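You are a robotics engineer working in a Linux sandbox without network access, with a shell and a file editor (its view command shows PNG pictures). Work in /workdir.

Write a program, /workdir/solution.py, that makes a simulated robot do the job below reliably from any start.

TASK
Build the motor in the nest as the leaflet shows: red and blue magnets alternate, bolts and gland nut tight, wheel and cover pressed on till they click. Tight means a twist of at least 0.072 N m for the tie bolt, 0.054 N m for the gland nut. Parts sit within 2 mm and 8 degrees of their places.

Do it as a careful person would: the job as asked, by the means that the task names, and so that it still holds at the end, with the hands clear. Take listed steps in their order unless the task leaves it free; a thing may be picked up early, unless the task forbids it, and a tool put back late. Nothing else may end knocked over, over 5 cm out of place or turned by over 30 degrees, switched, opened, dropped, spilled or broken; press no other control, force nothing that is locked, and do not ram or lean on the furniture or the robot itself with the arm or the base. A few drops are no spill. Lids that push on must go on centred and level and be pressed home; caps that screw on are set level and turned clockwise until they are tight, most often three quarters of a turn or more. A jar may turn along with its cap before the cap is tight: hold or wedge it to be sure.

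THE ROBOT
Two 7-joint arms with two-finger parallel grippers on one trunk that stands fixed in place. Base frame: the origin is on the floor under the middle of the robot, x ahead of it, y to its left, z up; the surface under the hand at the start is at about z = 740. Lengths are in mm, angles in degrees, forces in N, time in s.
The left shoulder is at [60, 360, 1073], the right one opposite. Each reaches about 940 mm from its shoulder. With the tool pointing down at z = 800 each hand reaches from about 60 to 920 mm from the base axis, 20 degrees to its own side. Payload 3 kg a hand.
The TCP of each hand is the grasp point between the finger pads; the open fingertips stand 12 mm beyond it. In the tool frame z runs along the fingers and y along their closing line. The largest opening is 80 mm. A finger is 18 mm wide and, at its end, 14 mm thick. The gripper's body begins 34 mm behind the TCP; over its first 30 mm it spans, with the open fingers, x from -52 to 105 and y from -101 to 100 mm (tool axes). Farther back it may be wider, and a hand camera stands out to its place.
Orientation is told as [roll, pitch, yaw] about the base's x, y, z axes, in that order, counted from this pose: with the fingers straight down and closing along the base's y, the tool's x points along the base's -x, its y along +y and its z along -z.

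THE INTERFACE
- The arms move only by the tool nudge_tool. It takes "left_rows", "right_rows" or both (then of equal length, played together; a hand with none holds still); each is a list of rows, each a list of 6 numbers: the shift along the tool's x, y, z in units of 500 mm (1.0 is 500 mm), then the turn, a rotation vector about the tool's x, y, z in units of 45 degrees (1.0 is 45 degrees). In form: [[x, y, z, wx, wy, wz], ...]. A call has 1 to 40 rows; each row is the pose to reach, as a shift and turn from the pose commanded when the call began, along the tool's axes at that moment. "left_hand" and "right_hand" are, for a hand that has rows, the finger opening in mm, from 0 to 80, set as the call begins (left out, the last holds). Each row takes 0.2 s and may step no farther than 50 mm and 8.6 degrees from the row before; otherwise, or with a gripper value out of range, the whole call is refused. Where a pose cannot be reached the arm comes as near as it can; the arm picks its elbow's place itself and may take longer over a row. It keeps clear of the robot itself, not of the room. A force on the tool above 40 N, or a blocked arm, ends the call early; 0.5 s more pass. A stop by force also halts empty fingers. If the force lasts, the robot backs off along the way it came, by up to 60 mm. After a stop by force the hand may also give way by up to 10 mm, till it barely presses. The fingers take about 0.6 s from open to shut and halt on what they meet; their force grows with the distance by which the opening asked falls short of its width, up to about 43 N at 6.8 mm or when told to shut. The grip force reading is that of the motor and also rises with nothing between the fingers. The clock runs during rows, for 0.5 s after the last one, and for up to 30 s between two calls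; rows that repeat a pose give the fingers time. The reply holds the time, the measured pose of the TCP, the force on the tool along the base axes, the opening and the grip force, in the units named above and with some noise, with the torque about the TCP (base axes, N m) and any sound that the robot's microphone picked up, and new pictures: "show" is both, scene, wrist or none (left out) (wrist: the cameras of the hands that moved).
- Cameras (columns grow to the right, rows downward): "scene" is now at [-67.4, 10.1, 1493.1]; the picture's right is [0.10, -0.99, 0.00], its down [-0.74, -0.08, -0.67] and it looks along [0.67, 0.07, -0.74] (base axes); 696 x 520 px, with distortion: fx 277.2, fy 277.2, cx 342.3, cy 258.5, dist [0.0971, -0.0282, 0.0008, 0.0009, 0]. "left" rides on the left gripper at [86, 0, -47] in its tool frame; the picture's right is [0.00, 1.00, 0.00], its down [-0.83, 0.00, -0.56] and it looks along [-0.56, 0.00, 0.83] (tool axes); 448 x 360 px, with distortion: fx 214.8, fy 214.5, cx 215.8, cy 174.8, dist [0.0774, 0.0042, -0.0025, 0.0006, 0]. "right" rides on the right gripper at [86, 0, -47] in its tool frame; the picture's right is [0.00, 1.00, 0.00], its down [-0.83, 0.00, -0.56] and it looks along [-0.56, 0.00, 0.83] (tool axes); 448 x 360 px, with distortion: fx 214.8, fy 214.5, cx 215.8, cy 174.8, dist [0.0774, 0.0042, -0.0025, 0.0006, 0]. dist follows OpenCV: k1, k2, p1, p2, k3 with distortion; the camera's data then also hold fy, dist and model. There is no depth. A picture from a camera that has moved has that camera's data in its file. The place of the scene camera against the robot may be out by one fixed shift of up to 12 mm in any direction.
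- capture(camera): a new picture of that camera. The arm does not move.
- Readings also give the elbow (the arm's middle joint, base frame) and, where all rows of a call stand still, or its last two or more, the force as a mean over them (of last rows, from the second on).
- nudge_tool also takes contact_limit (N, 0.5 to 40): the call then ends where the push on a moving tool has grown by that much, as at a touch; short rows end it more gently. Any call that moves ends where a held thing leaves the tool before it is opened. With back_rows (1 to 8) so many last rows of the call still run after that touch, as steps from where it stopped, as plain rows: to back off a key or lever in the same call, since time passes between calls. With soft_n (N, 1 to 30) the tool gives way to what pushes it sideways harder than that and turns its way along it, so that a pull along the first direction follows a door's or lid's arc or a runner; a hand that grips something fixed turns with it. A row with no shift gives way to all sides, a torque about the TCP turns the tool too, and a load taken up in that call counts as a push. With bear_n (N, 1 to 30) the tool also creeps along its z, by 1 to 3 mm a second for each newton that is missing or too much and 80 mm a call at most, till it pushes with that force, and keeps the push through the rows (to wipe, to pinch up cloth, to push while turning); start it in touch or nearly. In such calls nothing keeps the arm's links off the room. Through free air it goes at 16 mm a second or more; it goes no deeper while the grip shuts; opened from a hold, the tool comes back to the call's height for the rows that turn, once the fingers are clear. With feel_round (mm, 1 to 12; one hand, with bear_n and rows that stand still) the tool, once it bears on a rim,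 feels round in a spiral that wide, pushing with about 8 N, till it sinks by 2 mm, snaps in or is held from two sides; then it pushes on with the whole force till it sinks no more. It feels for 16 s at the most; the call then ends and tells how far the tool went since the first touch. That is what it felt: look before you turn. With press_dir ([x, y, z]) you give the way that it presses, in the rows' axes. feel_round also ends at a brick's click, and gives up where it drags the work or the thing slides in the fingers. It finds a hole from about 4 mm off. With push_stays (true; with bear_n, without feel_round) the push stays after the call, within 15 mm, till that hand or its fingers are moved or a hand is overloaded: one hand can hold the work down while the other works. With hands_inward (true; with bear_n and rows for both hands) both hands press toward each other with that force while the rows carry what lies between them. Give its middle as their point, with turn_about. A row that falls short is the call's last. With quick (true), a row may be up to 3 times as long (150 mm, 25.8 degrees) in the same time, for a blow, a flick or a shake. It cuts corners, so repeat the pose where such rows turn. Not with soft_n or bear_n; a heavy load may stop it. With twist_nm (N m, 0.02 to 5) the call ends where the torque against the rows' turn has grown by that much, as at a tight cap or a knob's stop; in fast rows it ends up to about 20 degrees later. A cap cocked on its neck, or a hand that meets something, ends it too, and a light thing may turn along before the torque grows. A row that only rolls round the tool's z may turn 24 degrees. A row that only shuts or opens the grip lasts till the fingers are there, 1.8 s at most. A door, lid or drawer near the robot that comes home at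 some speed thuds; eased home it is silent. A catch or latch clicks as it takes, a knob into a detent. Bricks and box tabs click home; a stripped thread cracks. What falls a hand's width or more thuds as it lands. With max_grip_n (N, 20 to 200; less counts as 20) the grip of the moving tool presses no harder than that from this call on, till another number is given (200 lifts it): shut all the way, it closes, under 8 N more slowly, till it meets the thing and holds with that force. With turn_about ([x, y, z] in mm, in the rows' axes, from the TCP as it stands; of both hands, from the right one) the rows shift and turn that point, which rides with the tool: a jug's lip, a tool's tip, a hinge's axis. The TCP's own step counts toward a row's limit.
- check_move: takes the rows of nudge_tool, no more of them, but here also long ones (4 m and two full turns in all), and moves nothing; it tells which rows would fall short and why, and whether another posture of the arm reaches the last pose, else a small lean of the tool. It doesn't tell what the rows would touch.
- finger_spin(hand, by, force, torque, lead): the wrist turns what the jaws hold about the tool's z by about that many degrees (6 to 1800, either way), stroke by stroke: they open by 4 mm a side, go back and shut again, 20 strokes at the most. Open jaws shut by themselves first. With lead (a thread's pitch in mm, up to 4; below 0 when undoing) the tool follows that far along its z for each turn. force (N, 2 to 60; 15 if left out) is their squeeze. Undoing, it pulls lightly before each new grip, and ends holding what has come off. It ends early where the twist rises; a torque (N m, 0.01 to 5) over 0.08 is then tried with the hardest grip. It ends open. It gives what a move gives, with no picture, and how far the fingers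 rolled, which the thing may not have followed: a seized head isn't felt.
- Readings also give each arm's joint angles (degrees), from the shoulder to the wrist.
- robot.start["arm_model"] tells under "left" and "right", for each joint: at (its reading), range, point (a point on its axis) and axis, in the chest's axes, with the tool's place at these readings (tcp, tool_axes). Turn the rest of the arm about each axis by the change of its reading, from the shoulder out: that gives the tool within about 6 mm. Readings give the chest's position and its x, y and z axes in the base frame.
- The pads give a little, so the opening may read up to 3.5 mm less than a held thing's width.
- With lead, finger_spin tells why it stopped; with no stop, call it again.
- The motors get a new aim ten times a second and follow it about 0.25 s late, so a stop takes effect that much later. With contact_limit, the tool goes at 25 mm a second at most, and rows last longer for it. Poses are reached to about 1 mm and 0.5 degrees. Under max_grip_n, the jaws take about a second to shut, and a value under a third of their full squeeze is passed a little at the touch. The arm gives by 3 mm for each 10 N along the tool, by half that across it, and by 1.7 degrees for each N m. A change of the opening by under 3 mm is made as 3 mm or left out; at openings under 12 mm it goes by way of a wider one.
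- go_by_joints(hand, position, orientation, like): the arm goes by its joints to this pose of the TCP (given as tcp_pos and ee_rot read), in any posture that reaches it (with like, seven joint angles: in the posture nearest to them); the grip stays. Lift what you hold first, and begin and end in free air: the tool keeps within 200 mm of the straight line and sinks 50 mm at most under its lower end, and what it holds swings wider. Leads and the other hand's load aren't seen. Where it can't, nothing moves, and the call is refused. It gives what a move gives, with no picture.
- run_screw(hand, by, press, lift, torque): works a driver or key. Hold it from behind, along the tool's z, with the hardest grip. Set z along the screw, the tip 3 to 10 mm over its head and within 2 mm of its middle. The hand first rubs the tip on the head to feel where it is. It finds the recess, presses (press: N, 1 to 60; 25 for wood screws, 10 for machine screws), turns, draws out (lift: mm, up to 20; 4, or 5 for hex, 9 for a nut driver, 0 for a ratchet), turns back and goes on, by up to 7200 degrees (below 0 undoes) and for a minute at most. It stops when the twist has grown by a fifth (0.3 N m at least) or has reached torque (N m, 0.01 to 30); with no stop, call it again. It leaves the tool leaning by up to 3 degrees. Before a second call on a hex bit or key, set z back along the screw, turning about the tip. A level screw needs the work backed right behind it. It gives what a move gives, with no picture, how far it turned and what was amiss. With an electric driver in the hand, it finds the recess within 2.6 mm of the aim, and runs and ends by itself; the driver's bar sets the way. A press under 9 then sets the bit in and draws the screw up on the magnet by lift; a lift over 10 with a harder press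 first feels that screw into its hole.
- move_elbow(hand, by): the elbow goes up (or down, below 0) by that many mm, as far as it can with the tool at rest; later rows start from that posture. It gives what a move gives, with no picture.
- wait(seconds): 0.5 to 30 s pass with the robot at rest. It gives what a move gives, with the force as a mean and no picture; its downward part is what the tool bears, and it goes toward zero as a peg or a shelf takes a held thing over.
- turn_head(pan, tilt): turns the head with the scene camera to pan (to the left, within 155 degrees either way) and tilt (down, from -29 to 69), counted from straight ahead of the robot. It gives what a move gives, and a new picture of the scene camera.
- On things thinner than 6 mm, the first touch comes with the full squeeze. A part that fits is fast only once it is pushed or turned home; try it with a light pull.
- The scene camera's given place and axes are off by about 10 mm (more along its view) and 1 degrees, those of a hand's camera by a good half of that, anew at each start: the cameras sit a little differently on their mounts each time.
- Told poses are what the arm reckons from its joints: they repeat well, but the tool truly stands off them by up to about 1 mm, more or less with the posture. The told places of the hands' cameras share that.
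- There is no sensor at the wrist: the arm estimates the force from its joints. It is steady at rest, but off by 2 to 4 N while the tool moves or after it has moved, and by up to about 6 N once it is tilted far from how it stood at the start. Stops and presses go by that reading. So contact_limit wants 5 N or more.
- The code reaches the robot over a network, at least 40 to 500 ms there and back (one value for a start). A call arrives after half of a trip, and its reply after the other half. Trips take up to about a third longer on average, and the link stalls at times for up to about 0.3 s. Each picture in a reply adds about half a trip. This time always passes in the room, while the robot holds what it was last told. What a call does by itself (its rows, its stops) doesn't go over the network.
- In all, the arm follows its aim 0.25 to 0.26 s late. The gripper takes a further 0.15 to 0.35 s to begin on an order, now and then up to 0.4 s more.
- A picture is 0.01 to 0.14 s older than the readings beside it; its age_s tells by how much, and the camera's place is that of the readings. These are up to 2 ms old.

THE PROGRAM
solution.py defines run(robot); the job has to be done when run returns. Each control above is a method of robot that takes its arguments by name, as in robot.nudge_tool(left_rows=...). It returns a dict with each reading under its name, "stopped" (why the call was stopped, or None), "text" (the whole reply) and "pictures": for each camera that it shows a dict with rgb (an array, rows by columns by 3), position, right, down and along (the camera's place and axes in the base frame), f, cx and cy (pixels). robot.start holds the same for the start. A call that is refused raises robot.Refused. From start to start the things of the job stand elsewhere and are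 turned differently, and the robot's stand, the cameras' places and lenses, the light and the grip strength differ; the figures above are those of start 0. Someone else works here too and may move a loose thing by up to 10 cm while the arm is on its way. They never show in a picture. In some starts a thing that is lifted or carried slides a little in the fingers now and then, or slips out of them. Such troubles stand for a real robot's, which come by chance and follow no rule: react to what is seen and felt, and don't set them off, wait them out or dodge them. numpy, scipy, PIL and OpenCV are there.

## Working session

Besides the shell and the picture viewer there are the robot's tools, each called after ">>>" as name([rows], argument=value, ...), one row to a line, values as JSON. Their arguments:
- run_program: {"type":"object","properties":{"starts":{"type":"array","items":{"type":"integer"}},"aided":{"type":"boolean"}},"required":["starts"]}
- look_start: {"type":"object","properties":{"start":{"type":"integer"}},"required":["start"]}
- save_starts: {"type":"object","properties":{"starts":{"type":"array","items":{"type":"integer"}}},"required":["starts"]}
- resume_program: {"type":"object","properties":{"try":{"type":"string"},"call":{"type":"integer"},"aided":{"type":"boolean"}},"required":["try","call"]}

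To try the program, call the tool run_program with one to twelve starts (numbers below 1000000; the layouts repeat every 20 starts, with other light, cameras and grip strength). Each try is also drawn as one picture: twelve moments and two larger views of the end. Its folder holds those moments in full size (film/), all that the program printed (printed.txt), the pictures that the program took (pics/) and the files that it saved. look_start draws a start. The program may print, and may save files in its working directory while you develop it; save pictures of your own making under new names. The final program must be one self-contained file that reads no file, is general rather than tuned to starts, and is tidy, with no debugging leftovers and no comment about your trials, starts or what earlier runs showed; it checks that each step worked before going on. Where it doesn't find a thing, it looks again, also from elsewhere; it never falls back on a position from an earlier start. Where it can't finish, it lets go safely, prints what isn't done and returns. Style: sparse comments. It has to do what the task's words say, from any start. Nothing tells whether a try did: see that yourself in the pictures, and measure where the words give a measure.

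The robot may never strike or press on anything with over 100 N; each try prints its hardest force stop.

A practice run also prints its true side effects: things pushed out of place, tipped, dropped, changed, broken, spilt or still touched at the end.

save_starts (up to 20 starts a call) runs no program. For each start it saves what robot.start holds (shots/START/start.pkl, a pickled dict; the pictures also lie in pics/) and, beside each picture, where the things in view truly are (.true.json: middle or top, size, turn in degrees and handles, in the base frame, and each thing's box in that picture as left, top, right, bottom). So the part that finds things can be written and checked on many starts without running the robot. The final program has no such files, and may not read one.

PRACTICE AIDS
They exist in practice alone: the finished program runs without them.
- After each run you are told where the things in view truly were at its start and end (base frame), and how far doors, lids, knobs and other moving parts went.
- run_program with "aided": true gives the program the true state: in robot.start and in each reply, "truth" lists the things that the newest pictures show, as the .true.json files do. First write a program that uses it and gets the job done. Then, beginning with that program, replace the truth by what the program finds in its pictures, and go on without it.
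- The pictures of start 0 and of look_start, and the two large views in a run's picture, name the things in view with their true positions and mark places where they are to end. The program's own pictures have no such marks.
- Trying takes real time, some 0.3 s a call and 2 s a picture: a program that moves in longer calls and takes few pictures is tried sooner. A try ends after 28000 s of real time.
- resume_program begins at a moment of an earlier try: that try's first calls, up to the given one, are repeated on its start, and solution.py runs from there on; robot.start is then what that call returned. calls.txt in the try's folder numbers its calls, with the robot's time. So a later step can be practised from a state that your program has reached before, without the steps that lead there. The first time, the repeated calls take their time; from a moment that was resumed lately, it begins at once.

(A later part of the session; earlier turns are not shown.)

```bash
cd /workdir/dev; cat old/v7_job_ctx4.py; echo -----; cat h_dev.py; echo ----; cat h_log.py; echo ----; cat mk.py; echo ----; cat x1.py; echo ----; cat x2.py; echo ----; cat dv.py; echo; cat /tmp/s4.py
```

```text
# ---------------------------------------------------------------- the job

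def spiral(k, step):
    return step * np.sqrt(k) * np.array([np.cos(2.4 * k), np.sin(2.4 * k)])


class Job(Hands):
    def lower(self, arm, T, entry):
        """Goes down to T, the part meeting the motor that far over it; returns how far above T the hand was stopped."""
        for _ in range(3):
            before = arm.force[2]
            stopped = arm.move(T, contact_limit=7, rest=2)
            height = arm.tool[2, 3] - T[2, 3]
            if not stopped or height < 1 or arm.force[2] - before > 3 or entry - 5 < height < entry + 1:
                break
        return height

    def insert(self, arm):
        part = arm.part
        cost, goal = self.placement(arm, part, arm.grasp, arm.hold, arm.tool)
        view = self.look(arm, shifted(goal, z=part.entry + 4) @ arm.grasp)
        for attempt in range(3):
            self.check_grasp(arm, view)
            if part.shape is BOLT:
                hole = settle([view], BOLT_HOLE, goal, (0.8, 0.8, 0.03, 0.03, 0.03, 0.03), [(BOLT, arm.load)], windows=(2.5, 2, 1.5))
                print('   hole', round(hole.score, 2), hole.x)
                goal = hole.pose if hole.score > 0.5 else goal
            T = shifted(goal, *spiral(attempt, 1.0)) @ arm.grasp
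            drop = self.drop(part, [T], arm.hold)[0]
            arm.move(shifted(T, z=part.entry + 2), step=12, rest=2)
            height = drop + self.lower(arm, shifted(T, z=drop), part.entry - drop)
            if height > max(drop + 1.2, part.loose):
                arm.play([arm.target], rest=3, bear_n=8, feel_round=3)
                height = arm.load[2, 3] - goal[2, 3]
                print('   felt', round(height, 1), fmt(inv(self.nest) @ arm.load), arm.force)
            if height < max(drop + 1.2, part.loose):
                return goal
            arm.move(shifted(arm.target, z=max(4, part.entry + 4 - height)), step=6, rest=2, show=True)
            view = arm.view()
        raise Trouble(f"the {part.name} does not go in")

    def inspect(self, arm, part):
        goal = part.pose
        point = self.face(part) + UP * 6
        first = self.viewpoint(arm, point, heading(arm.tool), 110, 30, *self.parts.values())
        views = [self.look(arm, first, 80),
                 self.look(arm, self.viewpoint(arm, point, self.sideways(arm, first), 110, 30, *self.parts.values()))]
        if part.onto:
            base = self.parts[part.onto]
            fit = settle(views, base.shape, base.pose, (0.4, 0.4, 0.3, 0.5, 0.5, 2), self.around(point, base), windows=(3, 2, 1.5, 1.5))
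            base.pose = fit.pose
        fit = settle(views, part.shape, goal, (0.7, 0.7, 2, 1.5, 1.5, 3), self.around(point, part))
        part.pose, part.fitted = fit.pose if part.name in ("rotor", "shield") else goal, True
        return fit

    def fit(self, part):
        arm = self.fetch(part)
        self.let_go(arm, self.insert(arm))
        self.inspect(arm, part)

    def tighten(self, arm, bolt):
        head = apply(bolt.pose, (0, 0, 70))
        for attempt in range(7):
            tip = head + np.r_[spiral(attempt, 1.6), 6]
            poses = [arm.leaned(pose(*tip, yaw) @ arm.grasp, tip) for yaw in range(0, 360, 15)]
            T = min(poses, key=lambda T: arm.strain(T) + 0.01 * abs(arm.swing(T) - arm.swing(arm.tool)))
            self.look(arm, T)
            reply = arm.call("run_screw", by=3600, press=10, lift=4)
            print('   screw', fmt(inv(self.nest) @ arm.load), arm.gap, reply["stopped"])
            if arm.clicked:
                return
-----


# ================= dev harness
import pickle, time, os, traceback, builtins, warnings
np.set_printoptions(precision=2, suppress=True, linewidth=190)
_LOG = open('log.txt', 'w', buffering=1)
def print(*a): builtins.print(*a, file=_LOG)
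say = builtins.print
TRUE_NAME = {"flange": "flange", "rotor": "rotor", "stator": "stator", "shield": "shield", "wheel": "wheel", "cover": "cover", "gland nut": "nut", "hall board": "board", "balance ring": "ring", "washer": "washer"}
def tn(name): return TRUE_NAME.get(name) or [w for w in ('bearing', 'magnet', 'bolt', 'driver') if w in name][0]
class Spy:
    def __init__(s, robot, n0=0):
        s._r = robot; s.start = robot.start; s.n = n0; s.truth = {}; s.latest = []; s.note(robot.start); s.Refused = robot.Refused; s.t = 0; s.hard = ''
    def note(s, o):
        if o.get('truth'):
            s.latest = o['truth']
            for t in o['truth']: s.truth[t['name']] = t
    def __getattr__(s, name):
        f = getattr(s._r, name)
        def g(**k):
            o = f(**k); s.n += 1; s.note(o); s.t = o.get('t', s.t)
            known = ("stops so far", 'left_', 'right_', 't:', 'chest', 'head', 'left joints', 'right joints', 'truth')
            extra = [l for l in o['text'].split('\n') if not l.startswith(known) and l != s.hard]
            for l in extra:
                if l.startswith('hardest press'): s.hard = l
            if extra and name not in ('capture',):
                t = ' | '.join(extra)
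                for a, b in (("; the commanded pose now lies on the row's line, as far along as the tool got", ''), ('the force on the tool changed by as much as was asked', 'touch'), ('; the commanded pose is now the measured one', ''), ('stopped in row', 'row'), (' hand)', ')')): t = t.replace(a, b)
                print(f'   [{s.n} {name.replace("nudge_tool", "")}]', t[:300])
            return o
        return g
def fmt(T): return f"({T[0,3]:.1f},{T[1,3]:.1f},{T[2,3]:.1f} y{yaw_of(T if T[2,2]>-.5 else T@DOWN):.1f} t{tilt_of(T):.1f})"
SKIP = ('robot', 'arms', 'parts')
def snapshot(job, tag):
    d = dict(parts={k: {a: getattr(p, a) for a in ('pose', 'fitted', 'seat', 'lost')} for k, p in job.parts.items()},
             job={k: v for k, v in job.__dict__.items() if k not in SKIP},
             arms=[{k: (v.name if k == 'part' and v else v.__dict__ if k == 'hold' and v else v) for k, v in a.__dict__.items() if k not in ('robot', 'reply')} for a in job.arms])
    pickle.dump(d, open(f'state_{job.robot.n}.pkl', 'wb')); print(f'## state {job.robot.n} t={job.robot.t:.0f} {tag}')
def restore(job, d):
    for k, v in d['parts'].items(): job.parts[k].__dict__.update(v)
    job.__dict__.update(d['job'])
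    for a, s in zip(job.arms, d['arms']):
        a.__dict__.update(s)
        if a.part: a.part = job.parts[a.part]
        if isinstance(a.hold, dict): h = Hold(1, 1); h.__dict__.update(a.hold); a.hold = h
        a.reply = {}
def truths(job, name, near, within=60):
    return [t for t in job.robot.latest if t['name'].endswith(tn(name)) and np.linalg.norm(np.array(t['centre'][:2]) - near[:2]) < within]
def tt(job, name, near, within=45, rel=None):
    rel = job.nest[:3, 3] if rel is None else rel
    ts = sorted(truths(job, name, near, within), key=lambda t: np.linalg.norm(np.array(t['centre']) - near))[:1]
    return ' '.join(f"TRUE{np.round(np.array(t['centre']) - rel).astype(int).tolist()} z{t['foot_top_z'][0]-740:.0f}..{t['foot_top_z'][1]-740:.0f} y{t['yaw']:.0f} t{t['tilt']}" for t in ts)
def after(cls, name):
    def deco(hook):
        f = getattr(cls, name)
        def g(self, *a, **k):
            r = f(self, *a, **k); hook(self, r, *a, **k); return r
        setattr(cls, name, g)
    return deco
JOB = [None]
@after(Arm, 'view')
def _(arm, v):
    job = JOB[0]
    pickle.dump(dict(f=v.f, c=v.c, dist=v.dist, told=v.told, camera=v.camera, tool=v.tool, gap=arm.gap, side=arm.side, truth=job.robot.latest, nest=job.nest, part=arm.part and arm.part.name, grasp=arm.grasp,
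                     other=(job.other(arm).tool, job.other(arm).gap), png=cv2.imencode('.png', v.rgb)[1], poses={k: p.pose for k, p in job.parts.items()}), open(f'view_{job.robot.n:04d}.pkl', 'wb'))
    v.n = job.robot.n
_settle = settle
def settle(views, shape, T, *a, **k):
    fit = _settle(views, shape, T, *a, **k); LAST[:] = [fit]; return fit
LAST = []
----
@after(Sight, 'calibrate')
def _(job, f, arm): print('calibrated', arm.side, f.x, round(f.score, 2), 'bias', arm.bias)
@after(Sight, 'confirm')
def _(job, ok, part, views, span): print(f'   confirm v{views[-1].n}', ok, round(LAST[0].score, 2), LAST[0].x, fmt(LAST[0].pose), tt(job, part.name, apply(LAST[0].pose, part.shape.middle), rel=np.array([0, 0, 740])))
@after(Sight, 'check_grasp')
def _(job, f, arm, view): print(f'   in hand v{view.n}', round(f.score, 2), f.x, 'load', fmt(inv(job.nest) @ arm.load), tt(job, arm.part.name, apply(arm.load, arm.part.shape.middle)), 'j3', arm.joints[2])
@after(Hands, 'close_on')
def _(job, r, arm, part, grasp, hold): print('   gripped', arm.side, fmt(grasp), 'lean', round(lean(arm.tool)), 'gap', arm.gap, 'j', arm.joints)
@after(Job, 'lower')
def _(job, h, arm, T, entry=0): print(f'   lowered to {h:.1f}', fmt(inv(job.nest) @ arm.load), 'force', arm.force)
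@after(Job, 'inspect')
def _(job, f, arm, part): print('   inspect', round(f.score, 2), f.x, tt(job, part.name, part.middle), '| base', part.onto and fmt(inv(job.nest) @ job.parts[part.onto].pose))
----
import sys,os,glob,pickle,base64
src=''.join(open(f).read() for f in sorted(glob.glob('v[0-9]_*.py')))
if sys.argv[1]!='final':
    src+=open('h_dev.py').read()+open('h_log.py').read()
    if len(sys.argv)>3:
        d=glob.glob(f'../runs/{sys.argv[2]}*')[0]
        src+=f"\nimport base64\nN0={sys.argv[3]}\nSTATE=pickle.loads(base64.b64decode({base64.b64encode(open(f'{d}/state_{sys.argv[3]}.pkl','rb').read())!r}))\n"
    else: src+="\nN0=0\nSTATE=None\n"
    src+=open(sys.argv[1]).read()
open('../solution.py','w').write(src)
compile(src,'s','exec')
----
START16 = {"flange":(412,68,-48),"stator":(430,-134,210),"shield":(508,291,-47),"rotor":(725,112,91),"wheel":(610,-397,0),"cover":(451,-458,0),"gland nut":(323,-277,0)}
def setup(robot):
    robot=Spy(robot,N0); job=JOB[0]=Job(robot)
    if STATE: restore(job,STATE); return job
    job.nest=pose(570,-50,740)
    for arm in job.arms: job.calibrate(arm)
    for k,p in job.parts.items():
        p.pose = job.nest@p.home if p.home is not None else pose(*START16[k][:2],740,START16[k][2])
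    for i,s in zip((1,2,3,4),(1,3,0,2)): job.parts[f'magnet {i}'].seat=pose(*SLOTS[s],59,90*(s+1))
    snapshot(job,'calibrated')
    return job
----
def run(robot):
  try:
    job=setup(robot)
    for k in ('bolt 1','bolt 3','hall board'):
        print('==',k); job.fit(job.parts[k]); snapshot(job,k)
    for k in ('wheel','cover'):
        print('==',k); part=job.parts[k]; arm=job.fetch(part); part.loose=4; goal=job.insert(arm)
        for f in (15,28):
            arm.play([arm.target],rest=8,bear_n=f); print('   pressed',f,fmt(inv(job.nest)@arm.load),arm.force,arm.clicked)
            if arm.clicked: break
        job.let_go(arm,goal); job.inspect(arm,part); snapshot(job,k)
    k='gland nut'; print('==',k); part=job.parts[k]; part.loose=8; arm=job.fetch(part); goal=job.insert(arm)
    arm.part=None
    for i in range(2):
        r=arm.call('finger_spin',by=1200,force=15,torque=.07,lead=1.5); print('   spun',fmt(inv(job.nest)@arm.load),arm.force,arm.gap,r['stopped'])
    part.pose=goal; job.inspect(arm,part); job.send_home(arm)
  except Exception as e: traceback.print_exc(file=_LOG); say('ERR',e)
----
import pickle,os,glob,time
from PIL import Image, ImageDraw
HERE='/workdir/dev'
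for f in sorted(f for f in os.listdir(HERE) if f[0]=='v' and f[1].isdigit() and f.endswith('.py')):
    exec(compile(open(os.path.join(HERE,f)).read(),f,'exec'))
np.set_printoptions(precision=2,suppress=True,linewidth=170)
def fmt(T): return f"({T[0,3]:.1f},{T[1,3]:.1f},{T[2,3]:.1f} y{yaw_of(T if T[2,2]>-.5 else T@DOWN):.1f} t{tilt_of(T):.1f})"
def rdir(run): return glob.glob(f'/workdir/runs/{run}*')[0]
def load(run,n):
    d=pickle.load(open(f'{rdir(run)}/view_{n:04d}.pkl','rb'))
    rgb=d['rgb'] if 'rgb' in d else cv2.imdecode(d['png'],1)
    t=d['told']
    v=View(dict(rgb=rgb,f=d['f'][0],fy=d['f'][1],cx=d['c'][0],cy=d['c'][1],dist=d['dist'],right=t[:3,0],down=t[:3,1],along=t[:3,2],position=t[:3,3]))
    v.camera=d['camera']; v.tool=d['tool']; v.blockers=[(fingers(round(d['gap']),1.0),v.tool)]; v.d=d; v.n=n
    return v
def numbers(run): return sorted(int(f[-8:-4]) for f in glob.glob(f'{rdir(run)}/view_*.pkl'))
class Fake:
    Refused=Exception
    def __init__(s,n=16): s.start=pickle.load(open(f'/workdir/shots/{n}/start.pkl','rb'))
def job_at(v,layout=16):
    job=Job(Fake(layout)); job.nest=v.d['nest']
    for k,T in v.d['poses'].items(): job.parts[k].pose=T
    return job
def overlay(view,items,others=(),scale=4,half=None,lab='',gain=1.2,size=None,dots=True):
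    pts=[visible_edges(view,sh,inv(view.camera)@T,others)[3] for sh,T in items]
    uv=np.vstack(pts+[view.project(apply(items[0][1],items[0][0].middle)[None])]); c=(uv.min(0)+uv.max(0))/2
    if half is None: half=int((uv.max(0)-uv.min(0)).max()/2+10)
    if size: scale=size/(2*half)
    u0,v0=np.round(c-half).astype(int)
    im=Image.fromarray(np.clip(view.image*gain,0,255).astype('uint8')).crop((u0,v0,u0+2*half,v0+2*half)).resize((int(2*half*scale),)*2,Image.BICUBIC)
    d=ImageDraw.Draw(im)
    for p,col in zip(pts if dots else [],[(255,0,255),(0,255,255),(255,255,0),(255,0,0)]*3):
        for u,v in (p-(u0,v0)+.5)*scale: d.rectangle([u-.5,v-.5,u+.5,v+.5],fill=col)
    im=im.rotate(180); ImageDraw.Draw(im).text((3,3),lab,fill=(255,255,0)); return im
def whole(v,lab='',gain=1.1,scale=1):
    im=Image.fromarray(np.clip(v.image*gain,0,255).astype('uint8')).rotate(180); im=im.resize((int(im.size[0]*scale),int(im.size[1]*scale))); ImageDraw.Draw(im).text((3,3),lab or str(getattr(v,'n','')),fill=(255,255,0)); return im
def grid(ims,cols,out='/tmp/a.png'):
    w=max(i.size[0] for i in ims);h=max(i.size[1] for i in ims); W=Image.new('RGB',(w*min(cols,len(ims)),h*((len(ims)+cols-1)//cols)))
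    for i,m in enumerate(ims): W.paste(m,((i%cols)*w,i//cols*h))
    W.save(out)
def dims(views,shape,T,others=(),window=2):
    A={}
    for v in views:
        Q=inv(v.camera)@T; P,N,ids,uv,n=visible_edges(v,shape,Q,others)
        r,w=nearest_edges(v,uv,n,window)
        a=((v.pixels(apply(Q,P+.01*N))-uv)*n).sum(1)/.01; b=((v.pixels(apply(Q,P+[0,0,.01]))-uv)*n).sum(1)/.01
        for i in set(ids):
            k=ids==i; A.setdefault(i,[]).append(np.c_[a[k],b[k],r[k],w[k],np.hypot(P[k,0],P[k,1]),P[k,2]])
    for i in sorted(A):
        M=np.vstack(A[i]); s=np.zeros(2)
        for _ in range(8):
            w=M[:,3]/(1+((M[:,2]-M[:,:2]@s)/.6)**2)**2; s=np.linalg.solve(M[:,:2].T@(M[:,:2]*w[:,None])+np.eye(2)*.5,M[:,:2].T@(w*M[:,2]))
        print(f'   curve {i} r~{M[:,4].mean():.1f} z~{M[:,5].mean():.1f} n={len(M)} dr={s[0]:+.2f} dz={s[1]:+.2f} w={M[:,3].mean():.2f} fit={w.mean():.2f}')
LOOSE=('flange','stator','shield','rotor','wheel','cover','gland nut')
LAY=pickle.load(open(HERE+'/layouts.pkl','rb')); NESTS=pickle.load(open(HERE+'/nests.pkl','rb'))
def true_pose(layout,name):
    x,y,z,a=LAY[layout][name.split()[-1]]; return pose(x,y,z,a+(90 if name=='stator' else 0))
def survey_runs(): return [os.path.basename(d) for d in sorted(glob.glob('/workdir/runs/02[45]_*'))]
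def survey_data(run):
    L=open(rdir(run)+'/log.txt').read().splitlines()
    close=[(np.array([float(x) for x in l[l.index('[')+1:l.index(']')].split()]),[int(x) for x in l[l.index(']')+1:].split()]) for l in L if l.startswith('close')]
    ns=numbers(run); return ns[8:14]+ns[22:28],close
def layout_job(lay):
    job=Job(Fake(lay)); job.nest=pose(*NESTS[lay]); job.leaflet=job.nest@pickle.load(open(HERE+'/leaflets.pkl','rb'))[lay]
    for k,p in job.parts.items(): p.pose=job.nest@p.home if p.home is not None else true_pose(lay,k)
    for i,s in zip((1,2,3,4),(1,3,0,2)): job.parts[f'magnet {i}'].seat=pose(*SLOTS[s],59,90*(s+1))
    return job

exec(open('/workdir/dev/dv.py').read())
import sys
def d(p): return f'{p.arm.side[0]} lean{lean(p.pose@p.grasp):.0f} c{p.cost:.0f}'
for lay in range(int(sys.argv[1]),20,2):
    job=layout_job(lay); out=[]; t0=time.time()
    for k,p in job.parts.items():
        for it in range(4):
            picks=job.picks(p); plan=job.direct_plan(p,picks)
            if plan and plan.cost<14: out+=[f'{k}: then {d(plan)}']*(it>0); break
            t1=time.time(); picks=job.picks(p,True); plan=job.direct_plan(p,picks)
            o=f'{k}: '+(f'direct {d(plan)} ' if plan else '')+(f'pick {d(picks[0])}' if picks else 'NO PICK')+f' {time.time()-t1:.0f}s'
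            if picks and picks[0].cost<36: out.append(o); break
            t1=time.time(); D=job.drags(p)
            if not D: out.append(o+' NO DRAG'); break
            c,arm,gap,T,sh=D[0]; out.append(o+f' drag c{c:.0f} {arm.side[0]} gap{gap} lean{lean(T):.0f} {sh[:2].round()} {time.time()-t1:.0f}s'); p.pose=shifted(p.pose,*sh)
        if k!='driver': p.pose=job.goal(p)
    print(lay,f'{time.time()-t0:.0f}s','\n      '.join(out),flush=True)
```

```bash
cd /workdir/dev; cat ed.py; cat lg.py; (OMP_NUM_THREADS=1 timeout 560 python3 /tmp/s4.py 0 > /tmp/o0.txt 2>&1 &  OMP_NUM_THREADS=1 timeout 560 python3 /tmp/s4.py 1 > /tmp/o1.txt 2>&1; wait); cat /tmp/o0.txt /tmp/o1.txt
```

```text
def sub(f,a,b,n=1):
    s=open(f).read(); assert s.count(a)>=1,(f,a); open(f,'w').write(s.replace(a,b) if n==0 else s.replace(a,b,n))
def cut(f,a,b,new):
    s=open(f).read(); i=s.index(a); j=s.index(b,i+1) if b else len(s); open(f,'w').write(s[:i]+new+s[j:])
import sys,re
out=[];cur=[]
for l in open(sys.argv[1]):
    if l.startswith('## state'): continue
    if l.startswith('=='): out.append(cur);cur=[]
    cur.append(l.rstrip())
out.append(cur)
for c in out[1:]:
    t='\n'.join(c)
    if re.search(sys.argv[2],t):
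        for l in c:
            if re.search(r'sealed bearing \[0. 0.\] \[44',l): continue
            l=re.sub(r'stopped in row \d+ \((left|right) hand\): ','',l).replace('; the commanded pose is now the measured one','').replace('nudge_tool','').replace('tool went since the first touch','went')
            l=re.sub(r' +',' ',l); l=re.sub(r'force \[[^]]*\]','',l)
            print(l[:150])
0 9s wheel: pick r lean10 c28 1s
      gland nut: pick r lean5 c21 1s
2 72s flange: NO PICK 0s drag c59 r gap80 lean41 [ -0. -20.] 9s
      flange: pick r lean25 c44 0s drag c70 r gap80 lean41 [-6. 19.] 8s
      flange: pick r lean20 c50 0s drag c57 r gap80 lean36 [  6. -19.] 9s
      flange: pick r lean25 c44 0s drag c70 r gap80 lean41 [-6. 19.] 8s
      wheel: pick r lean20 c36 1s drag c6 r gap80 lean0 [-29.   9.] 30s
      wheel: then r lean0 c2
      gland nut: pick r lean0 c14 2s
4 8s shield: pick l lean20 c35 1s
      bolt 1: direct r lean5 c14 pick r lean5 c13 4s
6 14s wheel: NO PICK 2s drag c15 r gap80 lean31 [-53.  73.] 8s
      wheel: then r lean0 c2
8 6s gland nut: pick l lean0 c15 2s
10 24s rotor: direct l lean10 c16 pick l lean10 c16 2s
      stator: direct l lean15 c20 pick l lean15 c18 2s
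      shield: direct l lean15 c18 pick l lean10 c18 1s
      wheel: NO PICK 1s drag c79 r gap80 lean14 [ 0. 30.] 1s
      wheel: NO PICK 1s drag c80 r gap0 lean10 [ 0. 30.] 1s
      wheel: NO PICK 1s drag c71 r gap80 lean0 [-6. 19.] 4s
      wheel: NO PICK 1s drag c66 r gap80 lean0 [-6. 19.] 6s
12 5s wheel: pick r lean0 c9 1s
14 4s 
16 15s wheel: pick r lean25 c37 1s drag c14 r gap80 lean31 [-57. -19.] 9s
      wheel: then r lean0 c2
18 5s 
1 33s bolt 1: direct l lean5 c13 pick l lean5 c13 5s
      wheel: NO PICK 2s drag c17 r gap80 lean41 [-49.  35.] 12s
      wheel: then r lean0 c3
      gland nut: pick r lean30 c46 1s drag c58 r gap0 lean30 [-12. -16.] 6s
      gland nut: pick r lean25 c36 1s
3 11s gland nut: NO PICK 2s drag c26 r gap80 lean10 [ 0. 90.] 4s
      gland nut: then r lean0 c11
5 7s flange: direct l lean5 c34 pick l lean0 c25 0s
      shield: direct l lean10 c23 pick l lean5 c20 1s
      wheel: pick r lean5 c22 1s
7 25s wheel: pick r lean20 c40 1s drag c10 r gap80 lean0 [-35.  49.] 18s
      wheel: then r lean0 c2
9 10s cover: NO PICK 1s drag c55 r gap0 lean22 [  -0. -120.] 3s
      cover: pick r lean5 c14 1s
11 7s wheel: pick l lean10 c35 1s
      gland nut: direct l lean0 c17 pick l lean10 c16 2s
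13 6s wheel: pick r lean25 c36 1s
15 7s cover: pick r lean5 c20 1s
      gland nut: pick r lean10 c17 2s
17 5s 
19 5s 
```

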